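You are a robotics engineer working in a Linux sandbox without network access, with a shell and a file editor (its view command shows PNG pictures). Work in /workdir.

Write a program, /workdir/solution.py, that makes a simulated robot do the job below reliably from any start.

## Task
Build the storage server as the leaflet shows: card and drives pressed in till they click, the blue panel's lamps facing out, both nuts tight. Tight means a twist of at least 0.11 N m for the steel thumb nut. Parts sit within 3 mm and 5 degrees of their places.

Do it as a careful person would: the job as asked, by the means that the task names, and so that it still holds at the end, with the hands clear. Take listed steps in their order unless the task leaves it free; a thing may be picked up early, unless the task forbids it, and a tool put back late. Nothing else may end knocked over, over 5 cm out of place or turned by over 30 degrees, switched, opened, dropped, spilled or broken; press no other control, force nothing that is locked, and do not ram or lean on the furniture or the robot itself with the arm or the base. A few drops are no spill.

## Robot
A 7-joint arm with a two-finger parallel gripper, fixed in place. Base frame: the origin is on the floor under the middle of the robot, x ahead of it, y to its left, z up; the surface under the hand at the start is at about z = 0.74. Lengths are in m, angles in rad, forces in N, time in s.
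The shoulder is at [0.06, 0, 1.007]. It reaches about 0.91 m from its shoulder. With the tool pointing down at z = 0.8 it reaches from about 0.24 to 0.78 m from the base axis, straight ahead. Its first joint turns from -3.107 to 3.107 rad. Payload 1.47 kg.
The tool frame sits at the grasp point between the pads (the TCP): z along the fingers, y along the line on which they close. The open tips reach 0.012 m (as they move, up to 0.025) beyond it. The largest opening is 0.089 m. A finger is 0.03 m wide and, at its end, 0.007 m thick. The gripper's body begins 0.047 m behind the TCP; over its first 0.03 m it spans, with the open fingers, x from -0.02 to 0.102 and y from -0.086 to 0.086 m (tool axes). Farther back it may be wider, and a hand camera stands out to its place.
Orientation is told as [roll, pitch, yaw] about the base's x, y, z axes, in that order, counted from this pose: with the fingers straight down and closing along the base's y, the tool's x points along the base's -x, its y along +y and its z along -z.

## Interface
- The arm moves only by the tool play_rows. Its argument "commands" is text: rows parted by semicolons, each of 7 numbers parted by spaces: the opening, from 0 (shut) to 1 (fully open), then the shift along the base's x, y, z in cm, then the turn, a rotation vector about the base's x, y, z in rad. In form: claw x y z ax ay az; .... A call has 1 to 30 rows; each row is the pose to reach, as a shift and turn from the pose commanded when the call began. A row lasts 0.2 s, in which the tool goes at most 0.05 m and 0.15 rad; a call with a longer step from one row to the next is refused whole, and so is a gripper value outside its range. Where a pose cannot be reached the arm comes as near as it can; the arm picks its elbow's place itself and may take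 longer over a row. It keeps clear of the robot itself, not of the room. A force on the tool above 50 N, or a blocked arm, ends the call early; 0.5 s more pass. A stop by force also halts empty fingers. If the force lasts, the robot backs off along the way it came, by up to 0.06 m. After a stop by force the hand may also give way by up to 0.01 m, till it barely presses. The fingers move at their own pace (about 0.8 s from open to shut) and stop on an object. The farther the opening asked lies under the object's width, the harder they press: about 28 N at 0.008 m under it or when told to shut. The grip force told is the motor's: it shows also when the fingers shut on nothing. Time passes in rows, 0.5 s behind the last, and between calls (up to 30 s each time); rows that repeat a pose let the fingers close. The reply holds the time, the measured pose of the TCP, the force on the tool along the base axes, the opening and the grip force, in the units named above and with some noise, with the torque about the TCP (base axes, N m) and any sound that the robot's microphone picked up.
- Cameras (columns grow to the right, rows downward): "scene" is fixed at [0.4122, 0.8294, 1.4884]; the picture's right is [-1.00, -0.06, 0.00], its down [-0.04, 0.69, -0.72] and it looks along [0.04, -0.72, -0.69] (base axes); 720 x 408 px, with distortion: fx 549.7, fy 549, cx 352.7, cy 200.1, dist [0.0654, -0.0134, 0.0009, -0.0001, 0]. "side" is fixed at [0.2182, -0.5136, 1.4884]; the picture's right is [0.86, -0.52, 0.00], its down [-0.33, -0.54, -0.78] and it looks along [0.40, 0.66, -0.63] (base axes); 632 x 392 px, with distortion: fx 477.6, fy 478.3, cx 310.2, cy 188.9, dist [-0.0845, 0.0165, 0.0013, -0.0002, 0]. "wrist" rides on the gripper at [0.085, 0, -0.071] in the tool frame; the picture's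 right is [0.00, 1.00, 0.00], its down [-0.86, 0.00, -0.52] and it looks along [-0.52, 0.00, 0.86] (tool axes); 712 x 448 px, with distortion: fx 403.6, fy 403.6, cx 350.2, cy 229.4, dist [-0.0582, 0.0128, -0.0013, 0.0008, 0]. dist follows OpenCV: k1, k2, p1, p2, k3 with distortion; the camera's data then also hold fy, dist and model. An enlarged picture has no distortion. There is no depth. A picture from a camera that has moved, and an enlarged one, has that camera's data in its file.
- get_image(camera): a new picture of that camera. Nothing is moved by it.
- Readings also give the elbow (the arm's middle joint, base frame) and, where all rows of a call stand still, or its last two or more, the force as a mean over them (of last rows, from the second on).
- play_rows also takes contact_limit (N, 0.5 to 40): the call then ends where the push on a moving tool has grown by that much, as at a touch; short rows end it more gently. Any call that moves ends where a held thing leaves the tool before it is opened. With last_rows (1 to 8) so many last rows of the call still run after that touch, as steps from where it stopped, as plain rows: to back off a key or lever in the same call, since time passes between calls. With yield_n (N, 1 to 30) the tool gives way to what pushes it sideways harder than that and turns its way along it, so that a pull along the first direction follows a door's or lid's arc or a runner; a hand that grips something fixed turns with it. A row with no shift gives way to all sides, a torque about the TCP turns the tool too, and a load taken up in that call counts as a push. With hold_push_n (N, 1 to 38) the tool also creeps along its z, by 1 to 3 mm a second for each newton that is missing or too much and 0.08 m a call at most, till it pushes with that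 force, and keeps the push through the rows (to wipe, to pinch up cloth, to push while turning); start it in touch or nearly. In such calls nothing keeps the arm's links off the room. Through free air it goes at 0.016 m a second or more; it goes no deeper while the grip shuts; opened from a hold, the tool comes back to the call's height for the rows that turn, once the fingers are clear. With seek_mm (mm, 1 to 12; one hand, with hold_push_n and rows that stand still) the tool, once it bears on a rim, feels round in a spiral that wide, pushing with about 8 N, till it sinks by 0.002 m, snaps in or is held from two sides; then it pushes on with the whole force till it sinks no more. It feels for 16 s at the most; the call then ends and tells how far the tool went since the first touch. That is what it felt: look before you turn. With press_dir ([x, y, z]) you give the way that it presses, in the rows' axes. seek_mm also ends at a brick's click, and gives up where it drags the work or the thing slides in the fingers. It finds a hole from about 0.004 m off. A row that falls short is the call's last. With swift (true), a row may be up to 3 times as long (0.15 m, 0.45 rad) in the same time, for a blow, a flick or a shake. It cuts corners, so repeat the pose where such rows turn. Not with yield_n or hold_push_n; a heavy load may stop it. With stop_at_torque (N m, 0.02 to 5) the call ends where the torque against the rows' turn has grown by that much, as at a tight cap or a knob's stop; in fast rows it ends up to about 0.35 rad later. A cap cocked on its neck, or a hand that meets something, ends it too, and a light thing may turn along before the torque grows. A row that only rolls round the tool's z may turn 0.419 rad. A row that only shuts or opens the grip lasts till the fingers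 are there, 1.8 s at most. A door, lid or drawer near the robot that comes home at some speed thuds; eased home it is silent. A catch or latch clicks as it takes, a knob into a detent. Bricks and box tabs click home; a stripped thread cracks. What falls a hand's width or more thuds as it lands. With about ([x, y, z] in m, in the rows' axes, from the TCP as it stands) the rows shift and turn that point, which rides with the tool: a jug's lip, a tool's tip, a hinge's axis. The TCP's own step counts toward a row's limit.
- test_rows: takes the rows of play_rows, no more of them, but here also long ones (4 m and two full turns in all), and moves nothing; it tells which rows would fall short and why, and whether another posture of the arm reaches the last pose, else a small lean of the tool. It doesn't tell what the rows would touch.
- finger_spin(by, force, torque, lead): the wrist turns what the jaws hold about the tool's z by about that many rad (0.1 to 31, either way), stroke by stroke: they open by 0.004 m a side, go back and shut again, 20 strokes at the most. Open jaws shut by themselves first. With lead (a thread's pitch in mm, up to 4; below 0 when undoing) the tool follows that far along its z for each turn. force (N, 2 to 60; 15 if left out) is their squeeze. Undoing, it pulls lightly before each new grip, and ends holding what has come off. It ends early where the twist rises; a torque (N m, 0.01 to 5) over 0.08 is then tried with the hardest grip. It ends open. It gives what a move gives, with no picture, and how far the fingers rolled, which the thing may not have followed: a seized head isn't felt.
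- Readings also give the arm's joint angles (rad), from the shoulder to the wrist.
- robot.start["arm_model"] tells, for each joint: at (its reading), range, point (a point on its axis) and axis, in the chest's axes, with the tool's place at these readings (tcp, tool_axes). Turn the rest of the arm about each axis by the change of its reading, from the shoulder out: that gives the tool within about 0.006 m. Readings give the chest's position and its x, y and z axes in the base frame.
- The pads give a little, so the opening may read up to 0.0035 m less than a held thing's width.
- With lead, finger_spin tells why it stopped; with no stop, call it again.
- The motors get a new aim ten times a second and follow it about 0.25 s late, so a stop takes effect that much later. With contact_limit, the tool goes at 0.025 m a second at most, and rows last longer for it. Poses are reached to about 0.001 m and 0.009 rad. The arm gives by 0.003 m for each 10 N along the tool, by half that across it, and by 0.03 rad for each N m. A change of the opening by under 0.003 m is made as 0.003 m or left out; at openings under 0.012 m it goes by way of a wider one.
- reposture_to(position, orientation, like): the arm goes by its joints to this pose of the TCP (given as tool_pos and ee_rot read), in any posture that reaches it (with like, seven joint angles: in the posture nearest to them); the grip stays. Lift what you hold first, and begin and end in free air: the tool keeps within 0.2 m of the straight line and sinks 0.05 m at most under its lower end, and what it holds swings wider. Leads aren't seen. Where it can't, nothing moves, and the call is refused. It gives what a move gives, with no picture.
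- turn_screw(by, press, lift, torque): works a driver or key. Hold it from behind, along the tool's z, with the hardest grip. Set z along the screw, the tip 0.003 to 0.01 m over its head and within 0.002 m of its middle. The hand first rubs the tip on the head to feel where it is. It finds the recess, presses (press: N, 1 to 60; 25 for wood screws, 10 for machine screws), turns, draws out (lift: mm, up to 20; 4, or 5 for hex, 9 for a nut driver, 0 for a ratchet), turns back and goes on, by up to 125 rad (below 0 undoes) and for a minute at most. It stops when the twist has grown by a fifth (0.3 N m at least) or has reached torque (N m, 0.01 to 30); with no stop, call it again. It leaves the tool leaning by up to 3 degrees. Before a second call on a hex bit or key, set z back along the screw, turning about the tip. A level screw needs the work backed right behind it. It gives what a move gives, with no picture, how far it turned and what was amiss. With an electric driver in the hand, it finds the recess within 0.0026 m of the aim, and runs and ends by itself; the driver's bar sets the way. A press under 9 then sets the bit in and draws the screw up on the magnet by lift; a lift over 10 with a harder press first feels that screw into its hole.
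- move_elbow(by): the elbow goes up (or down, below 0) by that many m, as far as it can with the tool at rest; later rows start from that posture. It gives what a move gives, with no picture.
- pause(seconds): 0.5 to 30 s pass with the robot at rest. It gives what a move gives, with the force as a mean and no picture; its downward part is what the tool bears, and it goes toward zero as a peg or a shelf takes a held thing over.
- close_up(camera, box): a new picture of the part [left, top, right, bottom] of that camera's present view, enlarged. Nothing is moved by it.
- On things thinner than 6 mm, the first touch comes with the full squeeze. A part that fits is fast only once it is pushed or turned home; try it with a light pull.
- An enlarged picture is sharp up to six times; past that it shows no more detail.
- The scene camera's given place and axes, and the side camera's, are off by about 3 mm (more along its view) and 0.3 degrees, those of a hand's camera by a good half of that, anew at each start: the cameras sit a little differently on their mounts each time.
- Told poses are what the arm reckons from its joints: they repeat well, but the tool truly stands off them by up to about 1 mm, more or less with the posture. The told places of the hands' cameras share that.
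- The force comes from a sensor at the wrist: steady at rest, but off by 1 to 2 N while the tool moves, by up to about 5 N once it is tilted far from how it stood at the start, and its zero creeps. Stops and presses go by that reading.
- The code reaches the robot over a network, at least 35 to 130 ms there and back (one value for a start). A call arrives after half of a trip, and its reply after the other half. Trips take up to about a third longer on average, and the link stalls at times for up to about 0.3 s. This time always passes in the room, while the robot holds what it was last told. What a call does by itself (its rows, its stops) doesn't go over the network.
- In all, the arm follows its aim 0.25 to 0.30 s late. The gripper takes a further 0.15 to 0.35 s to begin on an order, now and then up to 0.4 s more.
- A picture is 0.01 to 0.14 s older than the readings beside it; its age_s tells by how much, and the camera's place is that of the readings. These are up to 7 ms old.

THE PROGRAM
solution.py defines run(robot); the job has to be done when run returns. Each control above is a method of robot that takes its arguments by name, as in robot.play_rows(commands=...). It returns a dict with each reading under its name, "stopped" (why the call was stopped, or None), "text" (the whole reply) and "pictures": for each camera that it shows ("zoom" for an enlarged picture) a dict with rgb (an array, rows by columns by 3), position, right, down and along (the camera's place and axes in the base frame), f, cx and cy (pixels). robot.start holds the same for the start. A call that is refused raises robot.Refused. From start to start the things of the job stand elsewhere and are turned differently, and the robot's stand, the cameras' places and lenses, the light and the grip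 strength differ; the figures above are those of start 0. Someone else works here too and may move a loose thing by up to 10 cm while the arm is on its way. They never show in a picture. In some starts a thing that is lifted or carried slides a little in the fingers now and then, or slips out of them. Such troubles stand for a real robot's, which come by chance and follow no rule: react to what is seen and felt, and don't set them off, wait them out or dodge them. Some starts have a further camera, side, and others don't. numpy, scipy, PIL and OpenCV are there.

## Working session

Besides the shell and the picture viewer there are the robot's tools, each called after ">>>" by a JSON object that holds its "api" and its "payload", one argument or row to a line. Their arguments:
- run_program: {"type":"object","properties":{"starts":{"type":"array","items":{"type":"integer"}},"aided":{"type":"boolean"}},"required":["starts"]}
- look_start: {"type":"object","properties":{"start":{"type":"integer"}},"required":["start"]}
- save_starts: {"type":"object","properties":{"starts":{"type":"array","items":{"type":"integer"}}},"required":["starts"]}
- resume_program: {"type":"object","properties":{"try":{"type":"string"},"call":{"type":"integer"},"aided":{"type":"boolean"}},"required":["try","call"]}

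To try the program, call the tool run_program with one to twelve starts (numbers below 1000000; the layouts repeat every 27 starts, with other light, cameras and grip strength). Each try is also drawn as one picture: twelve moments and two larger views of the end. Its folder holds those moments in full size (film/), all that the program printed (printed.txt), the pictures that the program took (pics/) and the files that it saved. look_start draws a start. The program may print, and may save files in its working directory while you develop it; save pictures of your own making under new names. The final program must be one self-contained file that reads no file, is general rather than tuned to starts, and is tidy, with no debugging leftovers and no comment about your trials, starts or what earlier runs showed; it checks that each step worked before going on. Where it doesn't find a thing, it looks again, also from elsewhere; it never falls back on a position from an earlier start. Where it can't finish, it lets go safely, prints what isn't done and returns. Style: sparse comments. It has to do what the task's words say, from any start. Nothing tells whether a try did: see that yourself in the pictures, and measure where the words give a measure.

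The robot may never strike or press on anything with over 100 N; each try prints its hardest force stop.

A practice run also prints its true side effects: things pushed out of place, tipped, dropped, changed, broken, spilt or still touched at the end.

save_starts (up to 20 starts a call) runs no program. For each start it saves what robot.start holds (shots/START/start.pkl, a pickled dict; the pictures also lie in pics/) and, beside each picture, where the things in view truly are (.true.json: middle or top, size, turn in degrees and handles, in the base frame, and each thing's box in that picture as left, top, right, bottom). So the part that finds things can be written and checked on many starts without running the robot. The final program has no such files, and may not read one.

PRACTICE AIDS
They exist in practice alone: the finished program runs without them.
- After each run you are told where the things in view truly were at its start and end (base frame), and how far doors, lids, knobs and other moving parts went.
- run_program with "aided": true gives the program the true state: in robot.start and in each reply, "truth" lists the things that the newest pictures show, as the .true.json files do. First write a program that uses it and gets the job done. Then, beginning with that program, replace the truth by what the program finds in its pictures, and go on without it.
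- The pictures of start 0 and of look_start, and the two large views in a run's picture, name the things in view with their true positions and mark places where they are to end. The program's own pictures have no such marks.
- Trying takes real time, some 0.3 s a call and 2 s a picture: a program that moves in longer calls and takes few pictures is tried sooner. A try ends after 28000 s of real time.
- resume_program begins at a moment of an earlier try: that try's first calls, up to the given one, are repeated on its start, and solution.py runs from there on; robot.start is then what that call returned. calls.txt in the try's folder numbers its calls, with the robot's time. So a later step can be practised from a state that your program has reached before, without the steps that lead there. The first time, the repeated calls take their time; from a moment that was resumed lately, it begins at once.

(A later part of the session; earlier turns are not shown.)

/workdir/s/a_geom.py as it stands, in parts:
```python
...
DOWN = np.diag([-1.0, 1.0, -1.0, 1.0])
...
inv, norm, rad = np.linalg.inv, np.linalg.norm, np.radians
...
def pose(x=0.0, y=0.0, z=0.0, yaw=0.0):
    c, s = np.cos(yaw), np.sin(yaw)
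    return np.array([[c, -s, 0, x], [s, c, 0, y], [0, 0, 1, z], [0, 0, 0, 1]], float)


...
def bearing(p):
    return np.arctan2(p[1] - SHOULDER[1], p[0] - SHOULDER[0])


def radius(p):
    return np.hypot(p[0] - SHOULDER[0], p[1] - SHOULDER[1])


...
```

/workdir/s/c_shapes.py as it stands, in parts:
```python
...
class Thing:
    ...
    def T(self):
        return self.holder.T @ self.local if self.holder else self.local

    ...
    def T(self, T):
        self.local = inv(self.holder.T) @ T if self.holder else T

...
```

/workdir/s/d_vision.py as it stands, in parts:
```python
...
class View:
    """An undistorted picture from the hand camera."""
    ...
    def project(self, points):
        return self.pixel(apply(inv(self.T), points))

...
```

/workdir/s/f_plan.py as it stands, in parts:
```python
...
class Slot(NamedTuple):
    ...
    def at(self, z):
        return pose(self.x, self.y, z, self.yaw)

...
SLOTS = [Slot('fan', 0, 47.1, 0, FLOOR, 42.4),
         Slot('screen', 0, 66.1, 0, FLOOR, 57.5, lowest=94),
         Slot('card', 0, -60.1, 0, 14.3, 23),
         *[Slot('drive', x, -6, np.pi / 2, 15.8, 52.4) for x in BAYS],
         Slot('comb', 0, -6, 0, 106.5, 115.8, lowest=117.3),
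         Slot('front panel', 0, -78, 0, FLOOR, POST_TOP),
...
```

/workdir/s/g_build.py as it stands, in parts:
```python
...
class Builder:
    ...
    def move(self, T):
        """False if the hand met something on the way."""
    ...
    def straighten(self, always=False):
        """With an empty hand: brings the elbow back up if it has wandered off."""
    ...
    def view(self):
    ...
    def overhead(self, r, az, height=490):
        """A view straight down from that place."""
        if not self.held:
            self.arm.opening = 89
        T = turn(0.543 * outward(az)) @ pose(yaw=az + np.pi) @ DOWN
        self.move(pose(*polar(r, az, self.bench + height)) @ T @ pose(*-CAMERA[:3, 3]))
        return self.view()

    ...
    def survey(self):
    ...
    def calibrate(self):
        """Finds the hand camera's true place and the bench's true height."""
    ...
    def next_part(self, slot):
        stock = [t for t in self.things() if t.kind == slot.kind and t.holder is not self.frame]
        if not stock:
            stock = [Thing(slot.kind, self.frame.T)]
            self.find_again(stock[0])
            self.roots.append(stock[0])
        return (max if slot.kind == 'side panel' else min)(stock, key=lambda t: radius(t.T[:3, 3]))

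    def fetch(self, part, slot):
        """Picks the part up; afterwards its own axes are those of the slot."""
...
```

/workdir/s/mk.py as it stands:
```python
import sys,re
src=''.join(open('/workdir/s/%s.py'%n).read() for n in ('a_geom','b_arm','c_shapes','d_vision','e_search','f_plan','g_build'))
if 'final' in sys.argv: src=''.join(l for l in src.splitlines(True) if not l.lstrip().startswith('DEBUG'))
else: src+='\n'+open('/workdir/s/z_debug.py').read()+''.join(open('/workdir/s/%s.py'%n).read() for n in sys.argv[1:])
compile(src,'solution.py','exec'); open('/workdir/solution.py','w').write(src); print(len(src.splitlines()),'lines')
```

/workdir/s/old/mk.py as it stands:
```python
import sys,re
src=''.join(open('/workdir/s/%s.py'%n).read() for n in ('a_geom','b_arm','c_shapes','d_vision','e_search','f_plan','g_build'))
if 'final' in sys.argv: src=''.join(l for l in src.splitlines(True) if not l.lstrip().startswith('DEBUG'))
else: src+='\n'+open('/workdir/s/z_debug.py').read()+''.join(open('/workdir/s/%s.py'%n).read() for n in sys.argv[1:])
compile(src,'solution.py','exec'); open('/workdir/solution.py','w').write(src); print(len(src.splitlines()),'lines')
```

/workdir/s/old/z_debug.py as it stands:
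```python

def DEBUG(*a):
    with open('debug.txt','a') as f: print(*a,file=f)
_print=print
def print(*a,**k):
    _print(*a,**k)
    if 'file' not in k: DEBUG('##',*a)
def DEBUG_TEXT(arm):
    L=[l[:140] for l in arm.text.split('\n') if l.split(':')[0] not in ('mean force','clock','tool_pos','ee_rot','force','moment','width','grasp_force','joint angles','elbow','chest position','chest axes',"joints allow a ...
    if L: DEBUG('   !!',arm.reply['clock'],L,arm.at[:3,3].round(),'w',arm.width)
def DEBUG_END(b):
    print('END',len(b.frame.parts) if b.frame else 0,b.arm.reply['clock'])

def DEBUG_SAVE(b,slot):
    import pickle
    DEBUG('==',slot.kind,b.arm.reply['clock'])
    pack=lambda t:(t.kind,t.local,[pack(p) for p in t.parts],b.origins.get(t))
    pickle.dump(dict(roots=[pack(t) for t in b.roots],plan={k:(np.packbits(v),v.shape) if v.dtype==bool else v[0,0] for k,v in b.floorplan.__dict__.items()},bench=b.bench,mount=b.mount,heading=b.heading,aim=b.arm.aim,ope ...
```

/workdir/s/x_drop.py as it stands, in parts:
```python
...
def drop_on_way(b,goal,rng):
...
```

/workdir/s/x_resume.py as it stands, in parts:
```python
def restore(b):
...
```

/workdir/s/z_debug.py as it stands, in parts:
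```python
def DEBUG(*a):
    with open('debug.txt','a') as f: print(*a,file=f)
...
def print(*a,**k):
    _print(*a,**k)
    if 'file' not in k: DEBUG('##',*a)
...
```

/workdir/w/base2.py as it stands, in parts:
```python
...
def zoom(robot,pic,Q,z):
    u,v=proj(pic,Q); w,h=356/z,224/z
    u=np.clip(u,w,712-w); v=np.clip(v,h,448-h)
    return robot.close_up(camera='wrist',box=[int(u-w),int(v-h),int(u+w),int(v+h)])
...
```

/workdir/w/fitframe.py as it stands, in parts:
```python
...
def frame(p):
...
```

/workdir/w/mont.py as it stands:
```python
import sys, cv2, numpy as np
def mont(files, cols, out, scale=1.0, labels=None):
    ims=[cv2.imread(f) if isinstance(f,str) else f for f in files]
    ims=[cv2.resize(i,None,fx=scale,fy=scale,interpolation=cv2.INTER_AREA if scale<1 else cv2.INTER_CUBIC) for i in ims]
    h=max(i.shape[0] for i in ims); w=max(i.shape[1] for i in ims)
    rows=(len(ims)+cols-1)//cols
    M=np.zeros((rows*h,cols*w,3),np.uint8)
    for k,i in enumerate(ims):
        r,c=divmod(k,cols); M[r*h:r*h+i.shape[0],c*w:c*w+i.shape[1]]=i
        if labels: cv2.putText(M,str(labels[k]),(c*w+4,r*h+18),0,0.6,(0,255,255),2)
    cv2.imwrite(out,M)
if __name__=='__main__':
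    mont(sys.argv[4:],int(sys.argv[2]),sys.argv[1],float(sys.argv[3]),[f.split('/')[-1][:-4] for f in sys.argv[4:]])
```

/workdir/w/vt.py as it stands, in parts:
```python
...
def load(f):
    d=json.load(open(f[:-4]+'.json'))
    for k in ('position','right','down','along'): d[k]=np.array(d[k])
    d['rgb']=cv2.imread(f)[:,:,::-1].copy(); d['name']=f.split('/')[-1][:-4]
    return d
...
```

View /workdir/w/m.png

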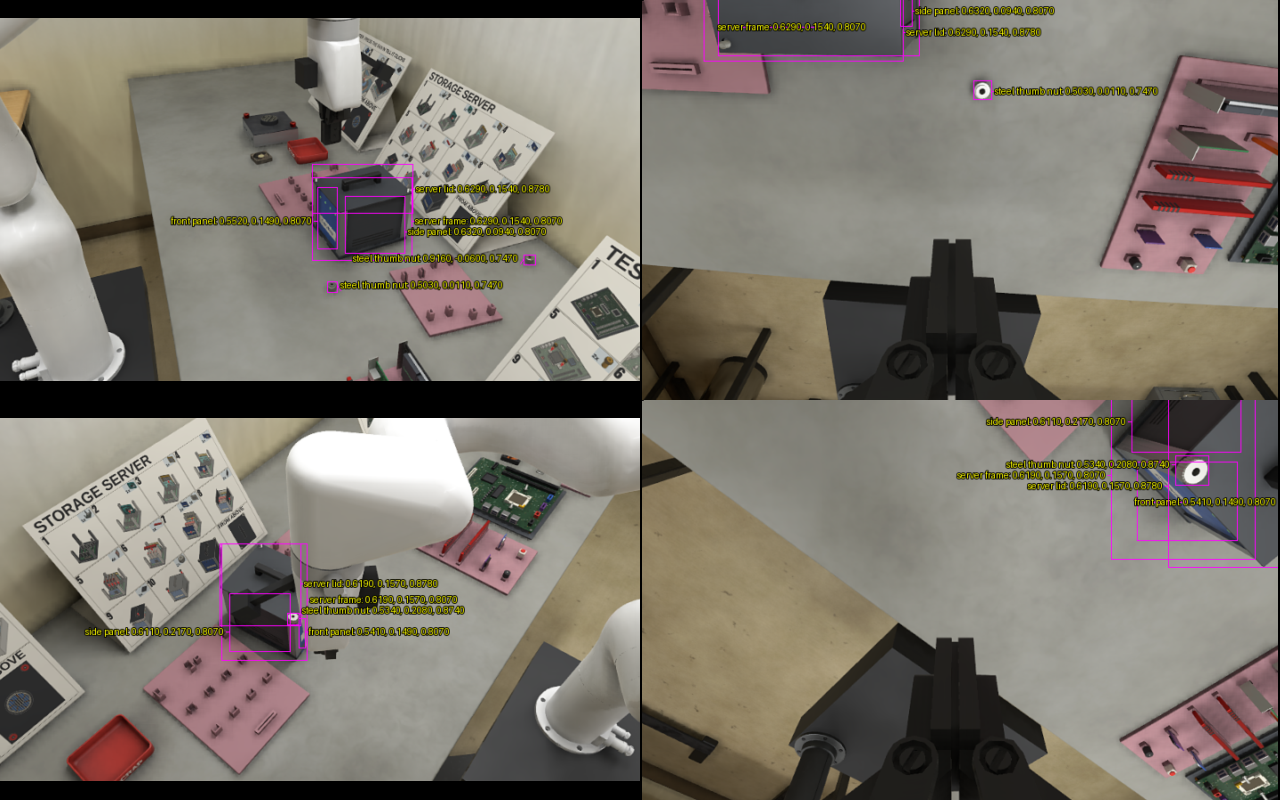

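```bash
cd /workdir/s; python3 - <<'E'
import pickle
c=pickle.load(open('../runs/028_start13/drops.pkl','rb'))[2]
for t in c['truth']: print(t)
E
cat off.py; cat t9.py
```

```text
{'name': 'server frame', 'centre': [0.656, 0.138, 0.807], 'size': [0.134, 0.17, 0.135], 'yaw': 59.0, 'tilt': 0, 'foot_top_z': [0.74, 0.875]}
{'name': 'server fan', 'centre': [0.646, 0.393, 0.796], 'size': [0.08, 0.015, 0.08], 'yaw': -88.0, 'tilt': 13, 'foot_top_z': [0.748, 0.844]}
{'name': 'dust screen', 'centre': [0.647, 0.299, 0.796], 'size': [0.08, 0.003, 0.096], 'yaw': -89.0, 'tilt': 0, 'foot_top_z': [0.748, 0.844]}
{'name': 'drive comb', 'centre': [0.426, 0.183, 0.748], 'size': [0.1, 0.022, 0.015], 'yaw': -168.0, 'tilt': 0, 'foot_top_z': [0.74, 0.755]}
{'name': 'front panel', 'centre': [0.65, -0.069, 0.803], 'size': [0.109, 0.003, 0.111], 'yaw': -91.0, 'tilt': 0, 'foot_top_z': [0.748, 0.859]}
{'name': 'vented panel', 'centre': [0.687, -0.07, 0.803], 'size': [0.109, 0.003, 0.111], 'yaw': -91.0, 'tilt': 0, 'foot_top_z': [0.748, 0.859]}
{'name': 'side panel', 'centre': [0.724, -0.07, 0.803], 'size': [0.145, 0.003, 0.111], 'yaw': -91.0, 'tilt': 0, 'foot_top_z': [0.748, 0.859]}
{'name': 'side panel', 'centre': [0.761, -0.07, 0.803], 'size': [0.145, 0.003, 0.111], 'yaw': -91.0, 'tilt': 0, 'foot_top_z': [0.748, 0.859]}
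{'name': 'server lid', 'centre': [0.538, -0.075, 0.754], 'size': [0.134, 0.17, 0.028], 'yaw': 2.0, 'tilt': 0, 'foot_top_z': [0.74, 0.768]}
{'name': 'hard drive', 'centre': [0.546, 0.41, 0.798], 'size': [0.009, 0.07, 0.1], 'yaw': -89.0, 'tilt': 0, 'foot_top_z': [0.748, 0.848]}
{'name': 'hard drive', 'centre': [0.546, 0.366, 0.798], 'size': [0.009, 0.07, 0.1], 'yaw': -89.0, 'tilt': 0, 'foot_top_z': [0.748, 0.848]}
{'name': 'hard drive', 'centre': [0.547, 0.322, 0.798], 'size': [0.009, 0.07, 0.1], 'yaw': -89.0, 'tilt': 0, 'foot_top_z': [0.748, 0.848]}
{'name': 'hard drive', 'centre': [0.559, 0.197, 0.753], 'size': [0.009, 0.07, 0.1], 'yaw': -31.0, 'tilt': 86, 'foot_top_z': [0.74, 0.765]}
{'name': 'controller card', 'centre': [0.45, 0.389, 0.757], 'size': [0.084, 0.008, 0.058], 'yaw': -75.0, 'tilt': 90, 'foot_top_z': [0.748, 0.766]}
{'name': 'steel thumb nut', 'centre': [0.408, 0.252, 0.747], 'size': [0.018, 0.018, 0.014], 'yaw': 99.0, 'tilt': 0, 'foot_top_z': [0.74, 0.754]}
{'name': 'steel thumb nut', 'centre': [0.419, 0.073, 0.747], 'size': [0.018, 0.018, 0.014], 'yaw': -123.0, 'tilt': 0, 'foot_top_z': [0.74, 0.754]}
import sys,glob,json,numpy as np,cv2
sys.path.insert(0,'/workdir/w')
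from mont import mont
import lay
def raw(f):
    d=json.load(open(f[:-4]+'.json'))
    for k in ('position','right','down','along'): d[k]=np.array(d[k])
    d['rgb']=cv2.imread(f)[:,:,::-1].copy(); d['name']=f.split('/')[-1][:-4]; return d
def files(run): return [f for f in sorted(glob.glob(f'/workdir/runs/{run}/pics/*_wrist.png')) if '/000_' not in f]
SETS=[d.split('/')[-1] for d in sorted(glob.glob('/workdir/runs/01[56]_*'))]
def truth(run):
    s=int(run.split('start')[1])%27; T=lay.things(s); g=lambda n:[t for t in T if t['name']==n]
    P=lambda t:(np.array(t['centre'][:2])*1000,np.radians(t['yaw'])); o={}
    c,y=P(g('server fan')[0]); o['A']=(c-lay.rz(y)@[-47,88],y)
    c,y=P(g('front panel')[0]); o['B']=(c-lay.rz(y)@[0,-55.5],y)
    for k,n in (('frame','server frame'),('lid','server lid'),('comb','drive comb')):
        if g(n): o[k]=P(g(n)[0])
    o['nuts']=[P(t)[0] for t in g('steel thumb nut')]
    return o
def lib(*names):
    g={'__name__':'sol'}
    for n in names: exec(compile(open('/workdir/s/'+n+'.py').read(),n,'exec'),g)
    return g
def overlay(g,view,things,others=(),scale=1.3,im=None,col=(0,0,255)):
    if im is None: im=cv2.resize((255*((view.rgb[:,:,::-1]*(0.6+0.4*view.clear[...,None]))/255.)**0.7).astype(np.uint8),None,fx=scale,fy=scale,interpolation=cv2.INTER_CUBIC)
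    P,n=g['edge_points'](view,things,[t for t in others if t not in things])
    for u,v in (view.project(P)+.5)*scale-.5: cv2.circle(im,(int(u*8),int(v*8)),5,col,-1,cv2.LINE_AA,3)
    return im
def mount(run):
    L=open(f'/workdir/runs/{run}/debug.txt').read().split('calibrate [')[-1].split(']')[0].split()
    return np.array([float(x) for x in L[6:]])*([1]*3+[1e-3]*3)
def bench(run): return 740+float(open(f'/workdir/runs/{run}/debug.txt').read().split('bench rise')[1].split()[0])
def sights(run):
    "(slot index, label, picture file, following lines) for each sight after the calibration"
    L=[l.rstrip() for l in open(f'/workdir/runs/{run}/debug.txt')]; F=files(run); out=[]; n=-1
    # walk backwards: every picture late in the run belongs to one 'sight frame/rack' line
    idx=[i for i,l in enumerate(L) if l.startswith('  sight')]
    slot={}
    for i,l in enumerate(L):
        n+=l.startswith('=='); slot[i]=n
    return L,F,idx,slot
from off import *
import time
G=lib('a_geom','b_arm','c_shapes','d_vision','e_search','f_plan','g_build'); globals().update({k:v for k,v in G.items() if k[0]!='_'})
log=[]; G['DEBUG']=lambda *a:log.append(a)
for r in sys.argv[1:]:
    V=[View(raw(f),89) for f in files(r)[:5]]; tr=truth(r); b=Builder.__new__(Builder); b.roots=[]; b.bench=740; o=r[4:]; t0=time.time()
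    centre=polar(520,bearing(V[2].T[:3,3]),740)
    for k,n in (('drive rack','A'),('panel rack','B'),('lid','lid'),('frame','frame'),('comb','comb')):
        t=make(k,pose()); ok=b.search(t,V,centre,600); b.roots.append(t)
        per=np.pi if k in('lid','comb') else 2*np.pi
        o+=' | %s %s e%.0f a%.0f'%(k[0],log[-1][1][:2],norm(t.T[:2,3]-tr[n][0]),np.degrees((yaw_of(t.T)-tr[n][1]-(np.pi/2 if k=='lid' else 0)+per/2)%per-per/2))
    print(o,'%.0fs'%(time.time()-t0),flush=True)
```

```bash
cd /workdir/s; echo 029_start180 > resume.txt; cat > x_test.py <<'E'

def build(b):
    restore(b); b.arm.aim=b.arm.at; p=np.array([483,588,740.]); r,az=radius(p),bearing(p)
    for a in ((r-250,az-.3,490),(r-100,az-.1,400),(r,az,400),(r-30,az,250)): b.overhead(*a)
    for yaw in (0,1.57):
        b.move(pose(483,588,748+65,yaw+az+np.pi)@DOWN); b.view()
Builder.build=build
E
python3 mk.py x_resume x_test
```

```text
1487 lines
```

>>> {"api": "resume_program", "payload": {
  "try": "029_start180",
  "call": 431
}}

```text
start 180: the program ran to its end; ended at 1057 s after 16 calls; force stops 0; side effects: none; picture: runs/036_start180/film.png
truly, at the start (base frame, m): server frame middle [0.619, 0.157, 0.807], turned -83.0 degrees; server fan middle [0.719, 0.396, 0.788], turned -91.0 degrees; dust screen middle [0.717, 0.302, 0.796], turned -91.0 degrees; drive comb middle [0.446, 0.141, 0.748], turned 33.0 degrees; front panel middle [0.662, -0.065, 0.803], turned -90.0 degrees; vented panel middle [0.699, -0.065, 0.803], turned -90.0 degrees; side panel middle [0.736, -0.065, 0.803], turned -90.0 degrees; side panel middle [0.773, -0.065, 0.803], turned -90.0 degrees; server lid middle [0.477, -0.051, 0.754], turned 130.0 degrees; hard drive middle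 [0.62, 0.417, 0.798], turned -91.0 degrees; hard drive middle [0.619, 0.373, 0.798], turned -91.0 degrees; hard drive middle [0.618, 0.329, 0.798], turned -91.0 degrees; hard drive middle [0.617, 0.285, 0.798], turned -91.0 degrees; controller card middle [0.525, 0.352, 0.777], turned -91.0 degrees; steel thumb nut middle [0.458, 0.31, 0.747], turned 87.0 degrees; steel thumb nut middle [0.43, 0.219, 0.747], turned -163.0 degrees
truly, at the end (base frame, m): server frame middle [0.619, 0.157, 0.807], turned -83.0 degrees; server fan middle [0.665, 0.163, 0.792], turned -83.0 degrees; dust screen middle [0.684, 0.165, 0.8], turned -83.0 degrees; drive comb middle [0.613, 0.156, 0.854], turned -83.0 degrees; front panel middle [0.541, 0.149, 0.807], turned -83.0 degrees; vented panel middle [0.696, 0.167, 0.807], turned -83.0 degrees; side panel middle [0.626, 0.097, 0.807], turned -173.0 degrees; side panel middle [0.611, 0.217, 0.807], turned -173.0 degrees; server lid middle [0.619, 0.157, 0.878], turned 97.0 degrees; hard drive middle [0.617, 0.121, 0.806], turned -83.0 degrees; hard drive middle [0.614, 0.145, 0.806], turned -83.0 degrees; hard drive middle [0.611, 0.168, 0.806], turned -83.0 degrees; hard drive middle [0.609, 0.192, 0.806], turned -83.0 degrees; controller card middle [0.556, 0.15, 0.784], turned -83.0 degrees; steel thumb nut middle [0.483, 0.588, 0.748], turned 4.0 degrees; steel thumb nut middle [0.534, 0.208, 0.874], turned -88.0 degrees
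resumed 998.5 1017.5
the server is built
END 14 1057.1
```

```bash
cd /workdir; ls runs/036_start180/pics; python3 w/mont.py w/m.png 2 1 $(ls runs/036_start180/pics/*wrist.png | tail -6)
```

```text
483_wrist.json
483_wrist.png
485_wrist.json
485_wrist.png
487_wrist.json
487_wrist.png
490_wrist.json
490_wrist.png
493_wrist.json
493_wrist.png
496_wrist.json
496_wrist.png
```

View /workdir/w/m.png

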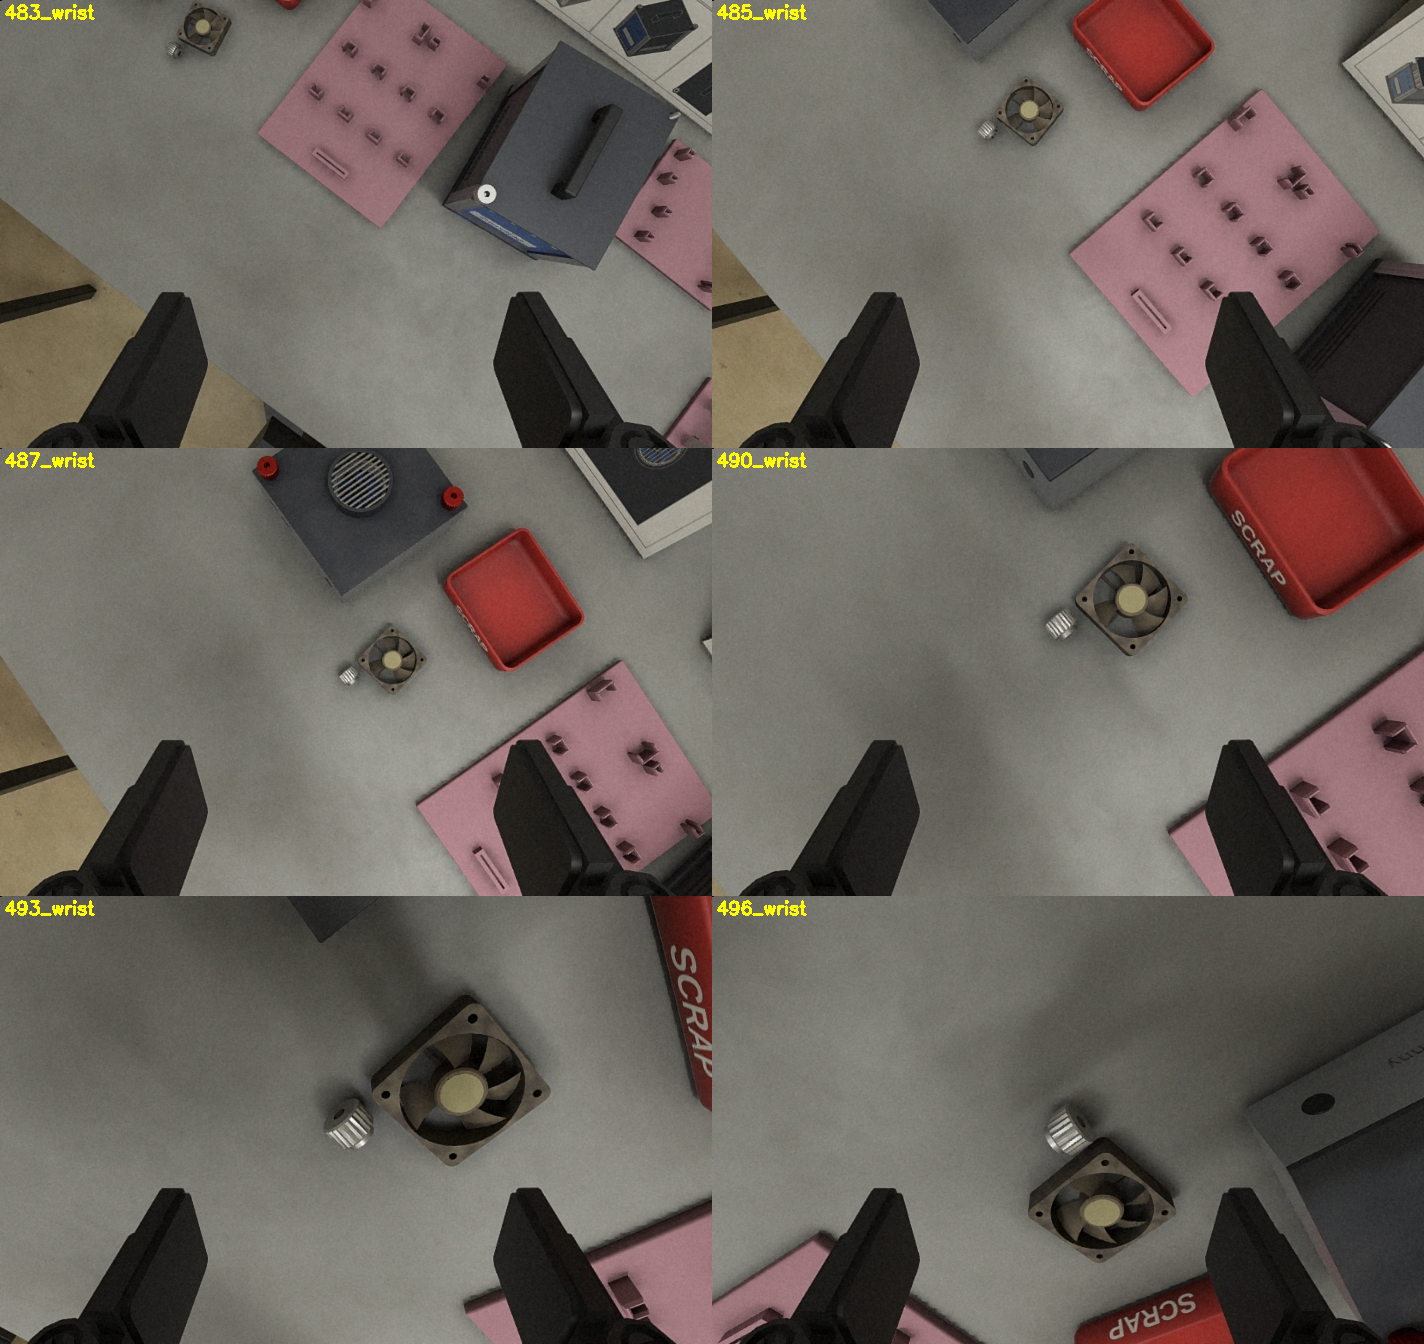

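```bash
cd /workdir; python3 - <<'E'
import cv2,numpy as np
P='runs/036_start180/pics/%s_wrist.png'
o=[cv2.resize(cv2.imread(P%n)[y-s:y+s,x-s:x+s],(400,400),interpolation=cv2.INTER_CUBIC) for n,x,y,s in (('487',348,228,20),('490',348,178,30),('493',350,228,40),('496',354,232,40))]
cv2.imwrite('w/m.png',np.hstack(o))
E
```

```text
(no output)
```

View /workdir/w/m.png

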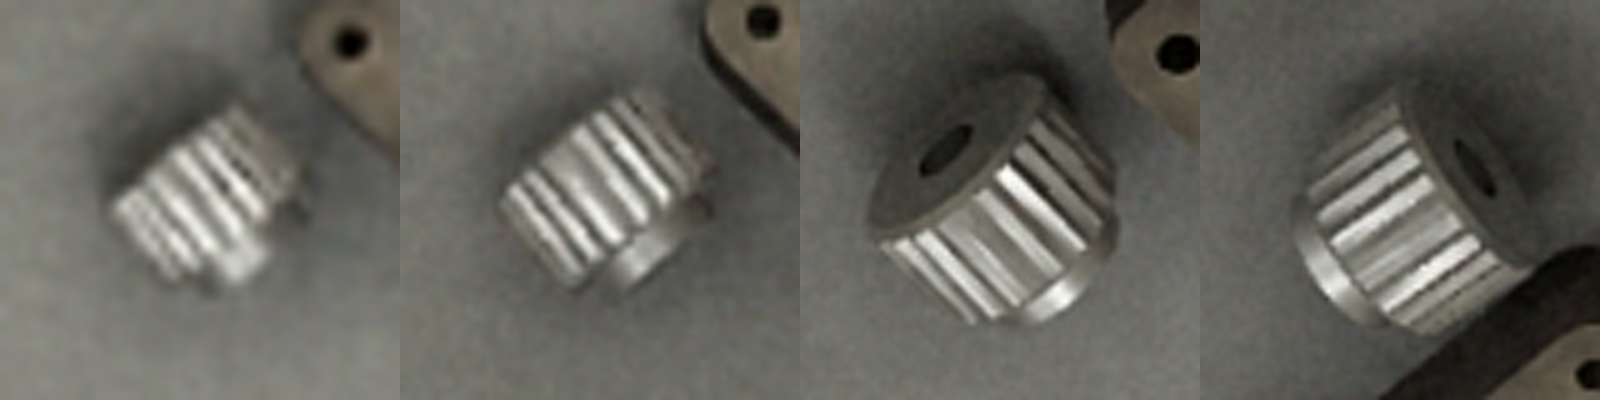

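```bash
cd /workdir/s; cat > x_drop2.py <<'E'

def packv(v): return dict(rgb=cv2.imencode('.png',v.rgb)[1],f=v.f,centre=v.centre,T=v.T,told=v.told,clear=np.packbits(v.clear))
def build(b):
    b.straighten(always=True); b.survey(); b.calibrate()
    rng=np.random.default_rng(int(abs(b.frame.T[0,3]*1000))); out=[]
    pack=lambda t:(t.kind,t.local,[pack(p) for p in t.parts],None)
    for i in (13,14,7):
        slot=SLOTS[i]
        try:
            part=b.next_part(slot); b.fetch(part,slot)
            drop_on_way(b,b.frame.T@slot.at(max(slot.mouth+15,155))@b.grip,rng)
        except Dropped as d:
            p=d.thing.T[:3,3]; b.robot.pause(seconds=3); tr=[]
            name='nut' if i>7 else 'comb'
            r=min(radius(p),650); az=bearing(p); views=[]
            for dr,dt in ((0,0),(70,110),(70,-110),(-110,-90),(-110,90)): views.append(b.overhead(r+dr,az+dt/r,400))
            tr=[t for c in ('scene','wrist') for t in b.robot.get_image(camera=c).get('truth') if name in t['name']]
            old=[t.T[:2,3] for t in b.roots if t.kind==slot.kind]+[c['at'][:2] for c in out if c['kind']==slot.kind]
            tr=[t for t in tr if all(norm(1000*np.array(t['centre'][:2])-o)>8 for o in old)]
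            if not tr: print(name,'lost'); continue
            t=min(tr,key=lambda t:norm(1000*np.array(t['centre'])-p)); q=1000*np.array(t['centre']); print(name,'from',round(p[2]-740),'moved',round(norm(q[:2]-p[:2])),'z',q[2]-740,'tilt',t['tilt'])
            r=min(radius(q),680); az=bearing(q); close=[]; zoom=[]
            for dr,dt in ((-130,0),(40,120),(40,-120)):
                v=b.overhead(r+dr,az+dt/r,300); close.append(v); u,w=v.project(q+rng.normal(size=3)*1.5)
                try:
                    z=b.robot.close_up(camera='wrist',box=[int(u-89),int(w-56),int(u+89),int(w+56)])['pictures']['zoom']
                    zv=View(z,89); zv.T=v.T@inv(v.told)@zv.told; zoom.append(zv); DEBUG({k:x for k,x in z.items() if k!='rgb'},z['rgb'].shape,v.told,(u,w))
                except b.robot.Refused as e: print(e)
            out.append(dict(kind=slot.kind,T=d.thing.T,at=q,tilt=t['tilt'],roots=[pack(t) for t in b.roots],bench=b.bench,mount=b.mount,views=[packv(v) for v in views],close=[packv(v) for v in close],zoom=[packv(v) for v in zoom],foreign=np.packbits(b.floorplan.foreign),origin=b.floorplan.xy[0,0]))
            pickle.dump(out,open('drops.pkl','wb'))
        except Trouble as t: print(t)
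Builder.build=build
E
python3 mk.py x_drop x_drop2
```

```text
1519 lines
```

>>> {"api": "run_program", "payload": {
  "starts": [0,1,5,8,9,16,19,22],
  "aided": true
}}

```text
start 0: the program ran to its end; ended at 253 s after 131 calls; force stops 0; side effects: none; picture: runs/037_start0/film.png
truly, at the start (base frame, m): server frame middle [0.692, 0.154, 0.807], turned 0.0 degrees; server fan middle [0.722, 0.406, 0.788], turned -88.0 degrees; dust screen middle [0.725, 0.312, 0.796], turned -88.0 degrees; drive comb middle [0.348, 0.31, 0.748], turned -98.0 degrees; front panel middle [0.655, -0.074, 0.803], turned -89.0 degrees; vented panel middle [0.692, -0.074, 0.803], turned -89.0 degrees; side panel middle [0.729, -0.073, 0.803], turned -89.0 degrees; side panel middle [0.766, -0.073, 0.803], turned -89.0 degrees; server lid middle [0.533, -0.084, 0.754], turned 0.0 degrees; hard drive middle [0.621, 0.422, 0.798], turned -88.0 degrees; hard drive middle [0.623, 0.378, 0.798], turned -88.0 degrees; hard drive middle [0.624, 0.334, 0.798], turned -88.0 degrees; hard drive middle [0.626, 0.29, 0.798], turned -88.0 degrees; controller card middle [0.53, 0.353, 0.777], turned -88.0 degrees; steel thumb nut middle [0.435, -0.051, 0.747], turned 114.0 degrees; steel thumb nut middle [0.5, 0.205, 0.747], turned -40.0 degrees
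truly, at the end (base frame, m): server frame middle [0.692, 0.154, 0.807], turned 0.0 degrees; server fan middle [0.722, 0.406, 0.788], turned -88.0 degrees; dust screen middle [0.725, 0.312, 0.796], turned -88.0 degrees; drive comb middle [0.543, 0.2, 0.751], turned -90.0 degrees; front panel middle [0.655, -0.074, 0.803], turned -89.0 degrees; vented panel middle [0.692, -0.074, 0.803], turned -89.0 degrees; side panel middle [0.729, -0.073, 0.803], turned -89.0 degrees; side panel middle [0.766, -0.073, 0.803], turned -89.0 degrees; server lid middle [0.533, -0.084, 0.754], turned 0.0 degrees; hard drive middle [0.621, 0.422, 0.798], turned -88.0 degrees; hard drive middle [0.623, 0.378, 0.798], turned -88.0 degrees; hard drive middle [0.624, 0.334, 0.798], turned -88.0 degrees; hard drive middle [0.626, 0.29, 0.798], turned -88.0 degrees; controller card middle [0.53, 0.353, 0.777], turned -88.0 degrees; steel thumb nut middle [0.5, -0.007, 0.75], turned 88.0 degrees; steel thumb nut middle [0.613, 0.243, 0.747], turned -135.0 degrees
nut from 174 moved 39 z 10.0 tilt 0
-8 is not a number from 0 to 448
looking for the nut
nut from 174 moved 14 z 7.0 tilt 0
-8 is not a number from 0 to 448
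comb from 174 moved 42 z 11.0 tilt 90
-12 is not a number from 0 to 448
the server is built
END 0 253.2

start 1: the program ran to its end; ended at 291 s after 149 calls; force stops 0; side effects: none; picture: runs/037_start1/film.png
truly, at the start (base frame, m): server frame middle [0.668, 0.099, 0.807], turned -99.0 degrees; server fan middle [0.748, 0.384, 0.788], turned -90.0 degrees; dust screen middle [0.748, 0.29, 0.796], turned -90.0 degrees; drive comb middle [0.382, 0.248, 0.748], turned 114.0 degrees; front panel middle [0.632, -0.137, 0.803], turned -84.0 degrees; vented panel middle [0.669, -0.133, 0.803], turned -84.0 degrees; side panel middle [0.706, -0.13, 0.803], turned -84.0 degrees; side panel middle [0.742, -0.126, 0.803], turned -84.0 degrees; server lid middle [0.417, -0.068, 0.754], turned -164.0 degrees; hard drive middle [0.648, 0.403, 0.798], turned -90.0 degrees; hard drive middle [0.648, 0.359, 0.798], turned -90.0 degrees; hard drive middle [0.648, 0.315, 0.798], turned -90.0 degrees; hard drive middle [0.648, 0.271, 0.798], turned -90.0 degrees; controller card middle [0.554, 0.338, 0.777], turned -90.0 degrees; steel thumb nut middle [0.54, 0.068, 0.747], turned 173.0 degrees; steel thumb nut middle [0.541, 0.005, 0.747], turned 72.0 degrees
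truly, at the end (base frame, m): server frame middle [0.668, 0.099, 0.807], turned -99.0 degrees; server fan middle [0.748, 0.384, 0.788], turned -90.0 degrees; dust screen middle [0.748, 0.29, 0.796], turned -90.0 degrees; drive comb middle [0.528, 0.208, 0.747], turned 132.0 degrees; front panel middle [0.632, -0.137, 0.803], turned -84.0 degrees; vented panel middle [0.669, -0.133, 0.803], turned -84.0 degrees; side panel middle [0.706, -0.13, 0.803], turned -84.0 degrees; side panel middle [0.742, -0.126, 0.803], turned -84.0 degrees; server lid middle [0.417, -0.068, 0.754], turned -164.0 degrees; hard drive middle [0.648, 0.403, 0.798], turned -90.0 degrees; hard drive middle [0.648, 0.359, 0.798], turned -90.0 degrees; hard drive middle [0.648, 0.315, 0.798], turned -90.0 degrees; hard drive middle [0.648, 0.271, 0.798], turned -90.0 degrees; controller card middle [0.554, 0.338, 0.777], turned -90.0 degrees; steel thumb nut middle [0.64, 0.047, 0.759], turned -138.0 degrees; steel thumb nut middle [0.564, 0.074, 0.747], turned 38.0 degrees
nut from 173 moved 20 z 7.0 tilt 0
-9 is not a number from 0 to 448
missed the nut
nut from 173 moved 19 z 19.0 tilt 0
-14 is not a number from 0 to 448
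comb from 173 moved 35 z 7.0 tilt 180
-12 is not a number from 0 to 448
the server is built
END 0 291.4

start 5: the program ran to its end; ended at 250 s after 126 calls; force stops 0; side effects: none; picture: runs/037_start5/film.png
truly, at the start (base frame, m): server frame middle [0.665, 0.024, 0.807], turned -100.0 degrees; server fan middle [0.737, 0.305, 0.788], turned -90.0 degrees; dust screen middle [0.737, 0.211, 0.796], turned -90.0 degrees; drive comb middle [0.474, 0.007, 0.748], turned 33.0 degrees; front panel middle [0.659, -0.167, 0.803], turned -92.0 degrees; vented panel middle [0.696, -0.168, 0.803], turned -92.0 degrees; side panel middle [0.733, -0.169, 0.803], turned -92.0 degrees; side panel middle [0.77, -0.17, 0.803], turned -92.0 degrees; server lid middle [0.479, -0.175, 0.754], turned 57.0 degrees; hard drive middle [0.637, 0.324, 0.798], turned -90.0 degrees; hard drive middle [0.637, 0.28, 0.798], turned -90.0 degrees; hard drive middle [0.637, 0.236, 0.798], turned -90.0 degrees; hard drive middle [0.638, 0.192, 0.798], turned -90.0 degrees; controller card middle [0.543, 0.257, 0.777], turned -90.0 degrees; steel thumb nut middle [0.487, 0.116, 0.747], turned -96.0 degrees; steel thumb nut middle [0.384, 0.053, 0.747], turned -17.0 degrees
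truly, at the end (base frame, m): server frame middle [0.665, 0.024, 0.807], turned -100.0 degrees; server fan middle [0.737, 0.305, 0.788], turned -90.0 degrees; dust screen middle [0.737, 0.211, 0.796], turned -90.0 degrees; drive comb middle [0.458, 0.063, 0.748], turned -2.0 degrees; front panel middle [0.659, -0.167, 0.803], turned -92.0 degrees; vented panel middle [0.696, -0.168, 0.803], turned -92.0 degrees; side panel middle [0.733, -0.169, 0.803], turned -92.0 degrees; side panel middle [0.77, -0.17, 0.803], turned -92.0 degrees; server lid middle [0.479, -0.175, 0.754], turned 57.0 degrees; hard drive middle [0.637, 0.324, 0.798], turned -90.0 degrees; hard drive middle [0.637, 0.28, 0.798], turned -90.0 degrees; hard drive middle [0.637, 0.236, 0.798], turned -90.0 degrees; hard drive middle [0.638, 0.192, 0.798], turned -90.0 degrees; controller card middle [0.543, 0.257, 0.777], turned -90.0 degrees; steel thumb nut middle [0.706, -0.089, 0.755], turned 18.0 degrees; steel thumb nut middle [0.562, 0.026, 0.748], turned 89.0 degrees
nut from 174 moved 62 z 8.0 tilt 90
-7 is not a number from 0 to 448
nut from 153 moved 48 z 15.0 tilt 0
-14 is not a number from 0 to 448
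comb from 173 moved 60 z 8.0 tilt 0
-5 is not a number from 0 to 448
the server is built
END 0 249.8

start 8: the program ran to its end; ended at 242 s after 126 calls; force stops 0; side effects: none; picture: runs/037_start8/film.png
truly, at the start (base frame, m): server frame middle [0.651, 0.166, 0.807], turned -87.0 degrees; server fan middle [0.675, 0.401, 0.788], turned -94.0 degrees; dust screen middle [0.669, 0.307, 0.796], turned -94.0 degrees; drive comb middle [0.438, 0.225, 0.748], turned -175.0 degrees; front panel middle [0.639, -0.117, 0.803], turned -97.0 degrees; vented panel middle [0.676, -0.122, 0.803], turned -97.0 degrees; side panel middle [0.712, -0.127, 0.803], turned -97.0 degrees; side panel middle [0.749, -0.132, 0.803], turned -97.0 degrees; server lid middle [0.349, 0.066, 0.754], turned -143.0 degrees; hard drive middle [0.577, 0.426, 0.798], turned -94.0 degrees; hard drive middle [0.574, 0.382, 0.798], turned -94.0 degrees; hard drive middle [0.571, 0.338, 0.798], turned -94.0 degrees; hard drive middle [0.568, 0.295, 0.798], turned -94.0 degrees; controller card middle [0.479, 0.367, 0.777], turned -94.0 degrees; steel thumb nut middle [0.56, -0.025, 0.747], turned -89.0 degrees; steel thumb nut middle [0.42, 0.277, 0.747], turned -29.0 degrees
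truly, at the end (base frame, m): server frame middle [0.651, 0.166, 0.807], turned -87.0 degrees; server fan middle [0.675, 0.401, 0.788], turned -94.0 degrees; dust screen middle [0.669, 0.307, 0.796], turned -94.0 degrees; drive comb middle [0.517, 0.218, 0.747], turned 37.0 degrees; front panel middle [0.639, -0.117, 0.803], turned -97.0 degrees; vented panel middle [0.676, -0.122, 0.803], turned -97.0 degrees; side panel middle [0.712, -0.127, 0.803], turned -97.0 degrees; side panel middle [0.749, -0.132, 0.803], turned -97.0 degrees; server lid middle [0.349, 0.066, 0.754], turned -143.0 degrees; hard drive middle [0.577, 0.426, 0.798], turned -94.0 degrees; hard drive middle [0.574, 0.382, 0.798], turned -94.0 degrees; hard drive middle [0.571, 0.338, 0.798], turned -94.0 degrees; hard drive middle [0.568, 0.295, 0.798], turned -94.0 degrees; controller card middle [0.479, 0.367, 0.777], turned -94.0 degrees; steel thumb nut middle [0.689, 0.0, 0.747], turned -30.0 degrees; steel thumb nut middle [0.492, 0.312, 0.755], turned -132.0 degrees
nut from 174 moved 80 z 15.0 tilt 180
-14 is not a number from 0 to 448
nut from 174 moved 119 z 7.0 tilt 180
-10 is not a number from 0 to 448
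comb from 174 moved 56 z 7.0 tilt 180
-11 is not a number from 0 to 448
the server is built
END 0 241.6

start 9: the program ran to its end; ended at 245 s after 126 calls; force stops 0; side effects: none; picture: runs/037_start9/film.png
truly, at the start (base frame, m): server frame middle [0.669, 0.049, 0.807], turned -98.0 degrees; server fan middle [0.686, 0.315, 0.788], turned -94.0 degrees; dust screen middle [0.68, 0.221, 0.796], turned -94.0 degrees; drive comb middle [0.43, 0.1, 0.748], turned -85.0 degrees; front panel middle [0.662, -0.165, 0.803], turned -90.0 degrees; vented panel middle [0.699, -0.165, 0.803], turned -90.0 degrees; side panel middle [0.736, -0.165, 0.803], turned -90.0 degrees; side panel middle [0.773, -0.165, 0.803], turned -90.0 degrees; server lid middle [0.458, -0.142, 0.754], turned 85.0 degrees; hard drive middle [0.588, 0.34, 0.798], turned -94.0 degrees; hard drive middle [0.585, 0.296, 0.798], turned -94.0 degrees; hard drive middle [0.582, 0.252, 0.798], turned -94.0 degrees; hard drive middle [0.579, 0.209, 0.798], turned -94.0 degrees; controller card middle [0.49, 0.281, 0.777], turned -94.0 degrees; steel thumb nut middle [0.583, -0.135, 0.747], turned 43.0 degrees; steel thumb nut middle [0.409, 0.265, 0.747], turned 148.0 degrees
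truly, at the end (base frame, m): server frame middle [0.669, 0.049, 0.807], turned -98.0 degrees; server fan middle [0.686, 0.315, 0.788], turned -94.0 degrees; dust screen middle [0.68, 0.221, 0.796], turned -94.0 degrees; drive comb middle [0.583, 0.148, 0.752], turned -98.0 degrees; front panel middle [0.662, -0.165, 0.803], turned -90.0 degrees; vented panel middle [0.699, -0.165, 0.803], turned -90.0 degrees; side panel middle [0.736, -0.165, 0.803], turned -90.0 degrees; side panel middle [0.773, -0.165, 0.803], turned -90.0 degrees; server lid middle [0.457, -0.142, 0.754], turned 85.0 degrees; hard drive middle [0.588, 0.34, 0.798], turned -94.0 degrees; hard drive middle [0.585, 0.296, 0.798], turned -94.0 degrees; hard drive middle [0.582, 0.252, 0.798], turned -94.0 degrees; hard drive middle [0.579, 0.209, 0.798], turned -94.0 degrees; controller card middle [0.49, 0.281, 0.777], turned -94.0 degrees; steel thumb nut middle [0.517, -0.133, 0.75], turned -133.0 degrees; steel thumb nut middle [0.489, 0.177, 0.747], turned -162.0 degrees
nut from 175 moved 119 z 7.0 tilt 0
-6 is not a number from 0 to 448
nut from 174 moved 229 z 10.0 tilt 180
-5 is not a number from 0 to 448
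comb from 173 moved 119 z 12.0 tilt 174
-6 is not a number from 0 to 448
the server is built
END 0 244.7

start 16: the program ran to its end; ended at 243 s after 128 calls; force stops 0; side effects: none; picture: runs/037_start16/film.png
truly, at the start (base frame, m): server frame middle [0.598, 0.134, 0.807], turned 1.0 degrees; server fan middle [0.697, 0.408, 0.788], turned -82.0 degrees; dust screen middle [0.71, 0.315, 0.796], turned -82.0 degrees; drive comb middle [0.342, 0.161, 0.748], turned 142.0 degrees; front panel middle [0.654, -0.099, 0.803], turned -91.0 degrees; vented panel middle [0.691, -0.1, 0.803], turned -91.0 degrees; side panel middle [0.728, -0.1, 0.803], turned -91.0 degrees; side panel middle [0.765, -0.101, 0.803], turned -91.0 degrees; server lid middle [0.45, -0.073, 0.754], turned -172.0 degrees; hard drive middle [0.595, 0.413, 0.798], turned -82.0 degrees; hard drive middle [0.601, 0.37, 0.798], turned -82.0 degrees; hard drive middle [0.607, 0.326, 0.798], turned -82.0 degrees; hard drive middle [0.613, 0.283, 0.798], turned -82.0 degrees; controller card middle [0.511, 0.335, 0.777], turned -82.0 degrees; steel thumb nut middle [0.437, 0.253, 0.747], turned 48.0 degrees; steel thumb nut middle [0.447, 0.308, 0.747], turned -61.0 degrees
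truly, at the end (base frame, m): server frame middle [0.598, 0.134, 0.807], turned 1.0 degrees; server fan middle [0.697, 0.408, 0.788], turned -82.0 degrees; dust screen middle [0.71, 0.315, 0.796], turned -82.0 degrees; drive comb middle [0.315, 0.133, 0.747], turned 154.0 degrees; front panel middle [0.654, -0.099, 0.803], turned -91.0 degrees; vented panel middle [0.691, -0.1, 0.803], turned -91.0 degrees; side panel middle [0.728, -0.1, 0.803], turned -91.0 degrees; side panel middle [0.765, -0.101, 0.803], turned -91.0 degrees; server lid middle [0.45, -0.073, 0.754], turned -172.0 degrees; hard drive middle [0.595, 0.413, 0.798], turned -82.0 degrees; hard drive middle [0.601, 0.37, 0.798], turned -82.0 degrees; hard drive middle [0.607, 0.326, 0.798], turned -82.0 degrees; hard drive middle [0.613, 0.283, 0.798], turned -82.0 degrees; controller card middle [0.511, 0.335, 0.777], turned -82.0 degrees; steel thumb nut middle [0.507, 0.114, 0.747], turned 95.0 degrees; steel thumb nut middle [0.596, 0.237, 0.747], turned -31.0 degrees
nut from 173 moved 17 z 7.0 tilt 0
-10 is not a number from 0 to 448
nut from 173 moved 22 z 7.0 tilt 0
-15 is not a number from 0 to 448
comb from 113 moved 37 z 7.0 tilt 180
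the server is built
END 0 242.8

start 19: the program ran to its end; ended at 255 s after 131 calls; force stops 0; side effects: none; picture: runs/037_start19/film.png
truly, at the start (base frame, m): server frame middle [0.602, 0.19, 0.807], turned -101.0 degrees; server fan middle [0.682, 0.478, 0.788], turned -87.0 degrees; dust screen middle [0.687, 0.385, 0.796], turned -87.0 degrees; drive comb middle [0.388, 0.2, 0.748], turned -140.0 degrees; front panel middle [0.654, -0.025, 0.803], turned -88.0 degrees; vented panel middle [0.691, -0.023, 0.803], turned -88.0 degrees; side panel middle [0.728, -0.022, 0.803], turned -88.0 degrees; side panel middle [0.765, -0.02, 0.803], turned -88.0 degrees; server lid middle [0.43, -0.043, 0.754], turned 89.0 degrees; hard drive middle [0.581, 0.492, 0.798], turned -87.0 degrees; hard drive middle [0.583, 0.448, 0.798], turned -87.0 degrees; hard drive middle [0.586, 0.404, 0.798], turned -87.0 degrees; hard drive middle [0.588, 0.36, 0.798], turned -87.0 degrees; controller card middle [0.491, 0.421, 0.777], turned -87.0 degrees; steel thumb nut middle [0.434, 0.378, 0.747], turned 28.0 degrees; steel thumb nut middle [0.555, 0.002, 0.747], turned -159.0 degrees
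truly, at the end (base frame, m): server frame middle [0.602, 0.19, 0.807], turned -101.0 degrees; server fan middle [0.682, 0.478, 0.788], turned -87.0 degrees; dust screen middle [0.687, 0.385, 0.796], turned -87.0 degrees; drive comb middle [0.607, 0.183, 0.771], turned -105.0 degrees; front panel middle [0.654, -0.025, 0.803], turned -88.0 degrees; vented panel middle [0.691, -0.023, 0.803], turned -88.0 degrees; side panel middle [0.728, -0.022, 0.803], turned -88.0 degrees; side panel middle [0.765, -0.02, 0.803], turned -88.0 degrees; server lid middle [0.43, -0.043, 0.754], turned 89.0 degrees; hard drive middle [0.581, 0.492, 0.798], turned -87.0 degrees; hard drive middle [0.583, 0.448, 0.798], turned -87.0 degrees; hard drive middle [0.586, 0.404, 0.798], turned -87.0 degrees; hard drive middle [0.588, 0.36, 0.798], turned -87.0 degrees; controller card middle [0.491, 0.421, 0.777], turned -87.0 degrees; steel thumb nut middle [0.611, 0.212, 0.761], turned -101.0 degrees; steel thumb nut middle [0.52, 0.126, 0.747], turned -164.0 degrees
nut from 174 moved 27 z 7.0 tilt 0
-6 is not a number from 0 to 448
nut from 174 moved 43 z 21.0 tilt 90
-19 is not a number from 0 to 448
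looking for the comb
comb from 154 moved 14 z 31.0 tilt 14
-21 is not a number from 0 to 448
the server is built
END 0 255.2

start 22: the program ran to its end; ended at 252 s after 131 calls; force stops 0; side effects: none; picture: runs/037_start22/film.png
truly, at the start (base frame, m): server frame middle [0.217, -0.586, 0.807], turned 1.0 degrees; server fan middle [0.461, -0.653, 0.788], turned -176.0 degrees; dust screen middle [0.368, -0.66, 0.796], turned -176.0 degrees; drive comb middle [0.107, -0.541, 0.748], turned -92.0 degrees; front panel middle [-0.015, -0.612, 0.803], turned -180.0 degrees; vented panel middle [-0.015, -0.649, 0.803], turned -180.0 degrees; side panel middle [-0.015, -0.686, 0.803], turned -180.0 degrees; side panel middle [-0.015, -0.723, 0.803], turned -180.0 degrees; server lid middle [-0.027, -0.474, 0.754], turned 84.0 degrees; hard drive middle [0.473, -0.552, 0.798], turned -176.0 degrees; hard drive middle [0.429, -0.556, 0.798], turned -176.0 degrees; hard drive middle [0.385, -0.559, 0.798], turned -176.0 degrees; hard drive middle [0.341, -0.562, 0.798], turned -176.0 degrees; controller card middle [0.4, -0.464, 0.777], turned -176.0 degrees; steel thumb nut middle [0.198, -0.459, 0.747], turned 133.0 degrees; steel thumb nut middle [0.218, -0.349, 0.747], turned 15.0 degrees
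truly, at the end (base frame, m): server frame middle [0.217, -0.586, 0.807], turned 1.0 degrees; server fan middle [0.461, -0.653, 0.788], turned -176.0 degrees; dust screen middle [0.368, -0.66, 0.796], turned -176.0 degrees; drive comb middle [0.102, -0.535, 0.751], turned -76.0 degrees; front panel middle [-0.015, -0.612, 0.803], turned -180.0 degrees; vented panel middle [-0.015, -0.649, 0.803], turned -180.0 degrees; side panel middle [-0.015, -0.686, 0.803], turned -180.0 degrees; side panel middle [-0.015, -0.723, 0.803], turned -180.0 degrees; server lid middle [-0.027, -0.474, 0.754], turned 84.0 degrees; hard drive middle [0.473, -0.552, 0.798], turned -176.0 degrees; hard drive middle [0.429, -0.556, 0.798], turned -176.0 degrees; hard drive middle [0.385, -0.559, 0.798], turned -176.0 degrees; hard drive middle [0.341, -0.562, 0.798], turned -176.0 degrees; controller card middle [0.4, -0.464, 0.777], turned -176.0 degrees; steel thumb nut middle [0.198, -0.459, 0.747], turned 159.0 degrees; steel thumb nut middle [0.238, -0.501, 0.759], turned 91.0 degrees
looking for the nut
nut from 175 moved 33 z 19.0 tilt 0
-20 is not a number from 0 to 448
nut from 149 moved 1 z 7.0 tilt 0
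-11 is not a number from 0 to 448
comb from 174 moved 30 z 11.0 tilt 90
-12 is not a number from 0 to 448
the server is built
END 0 251.9
```

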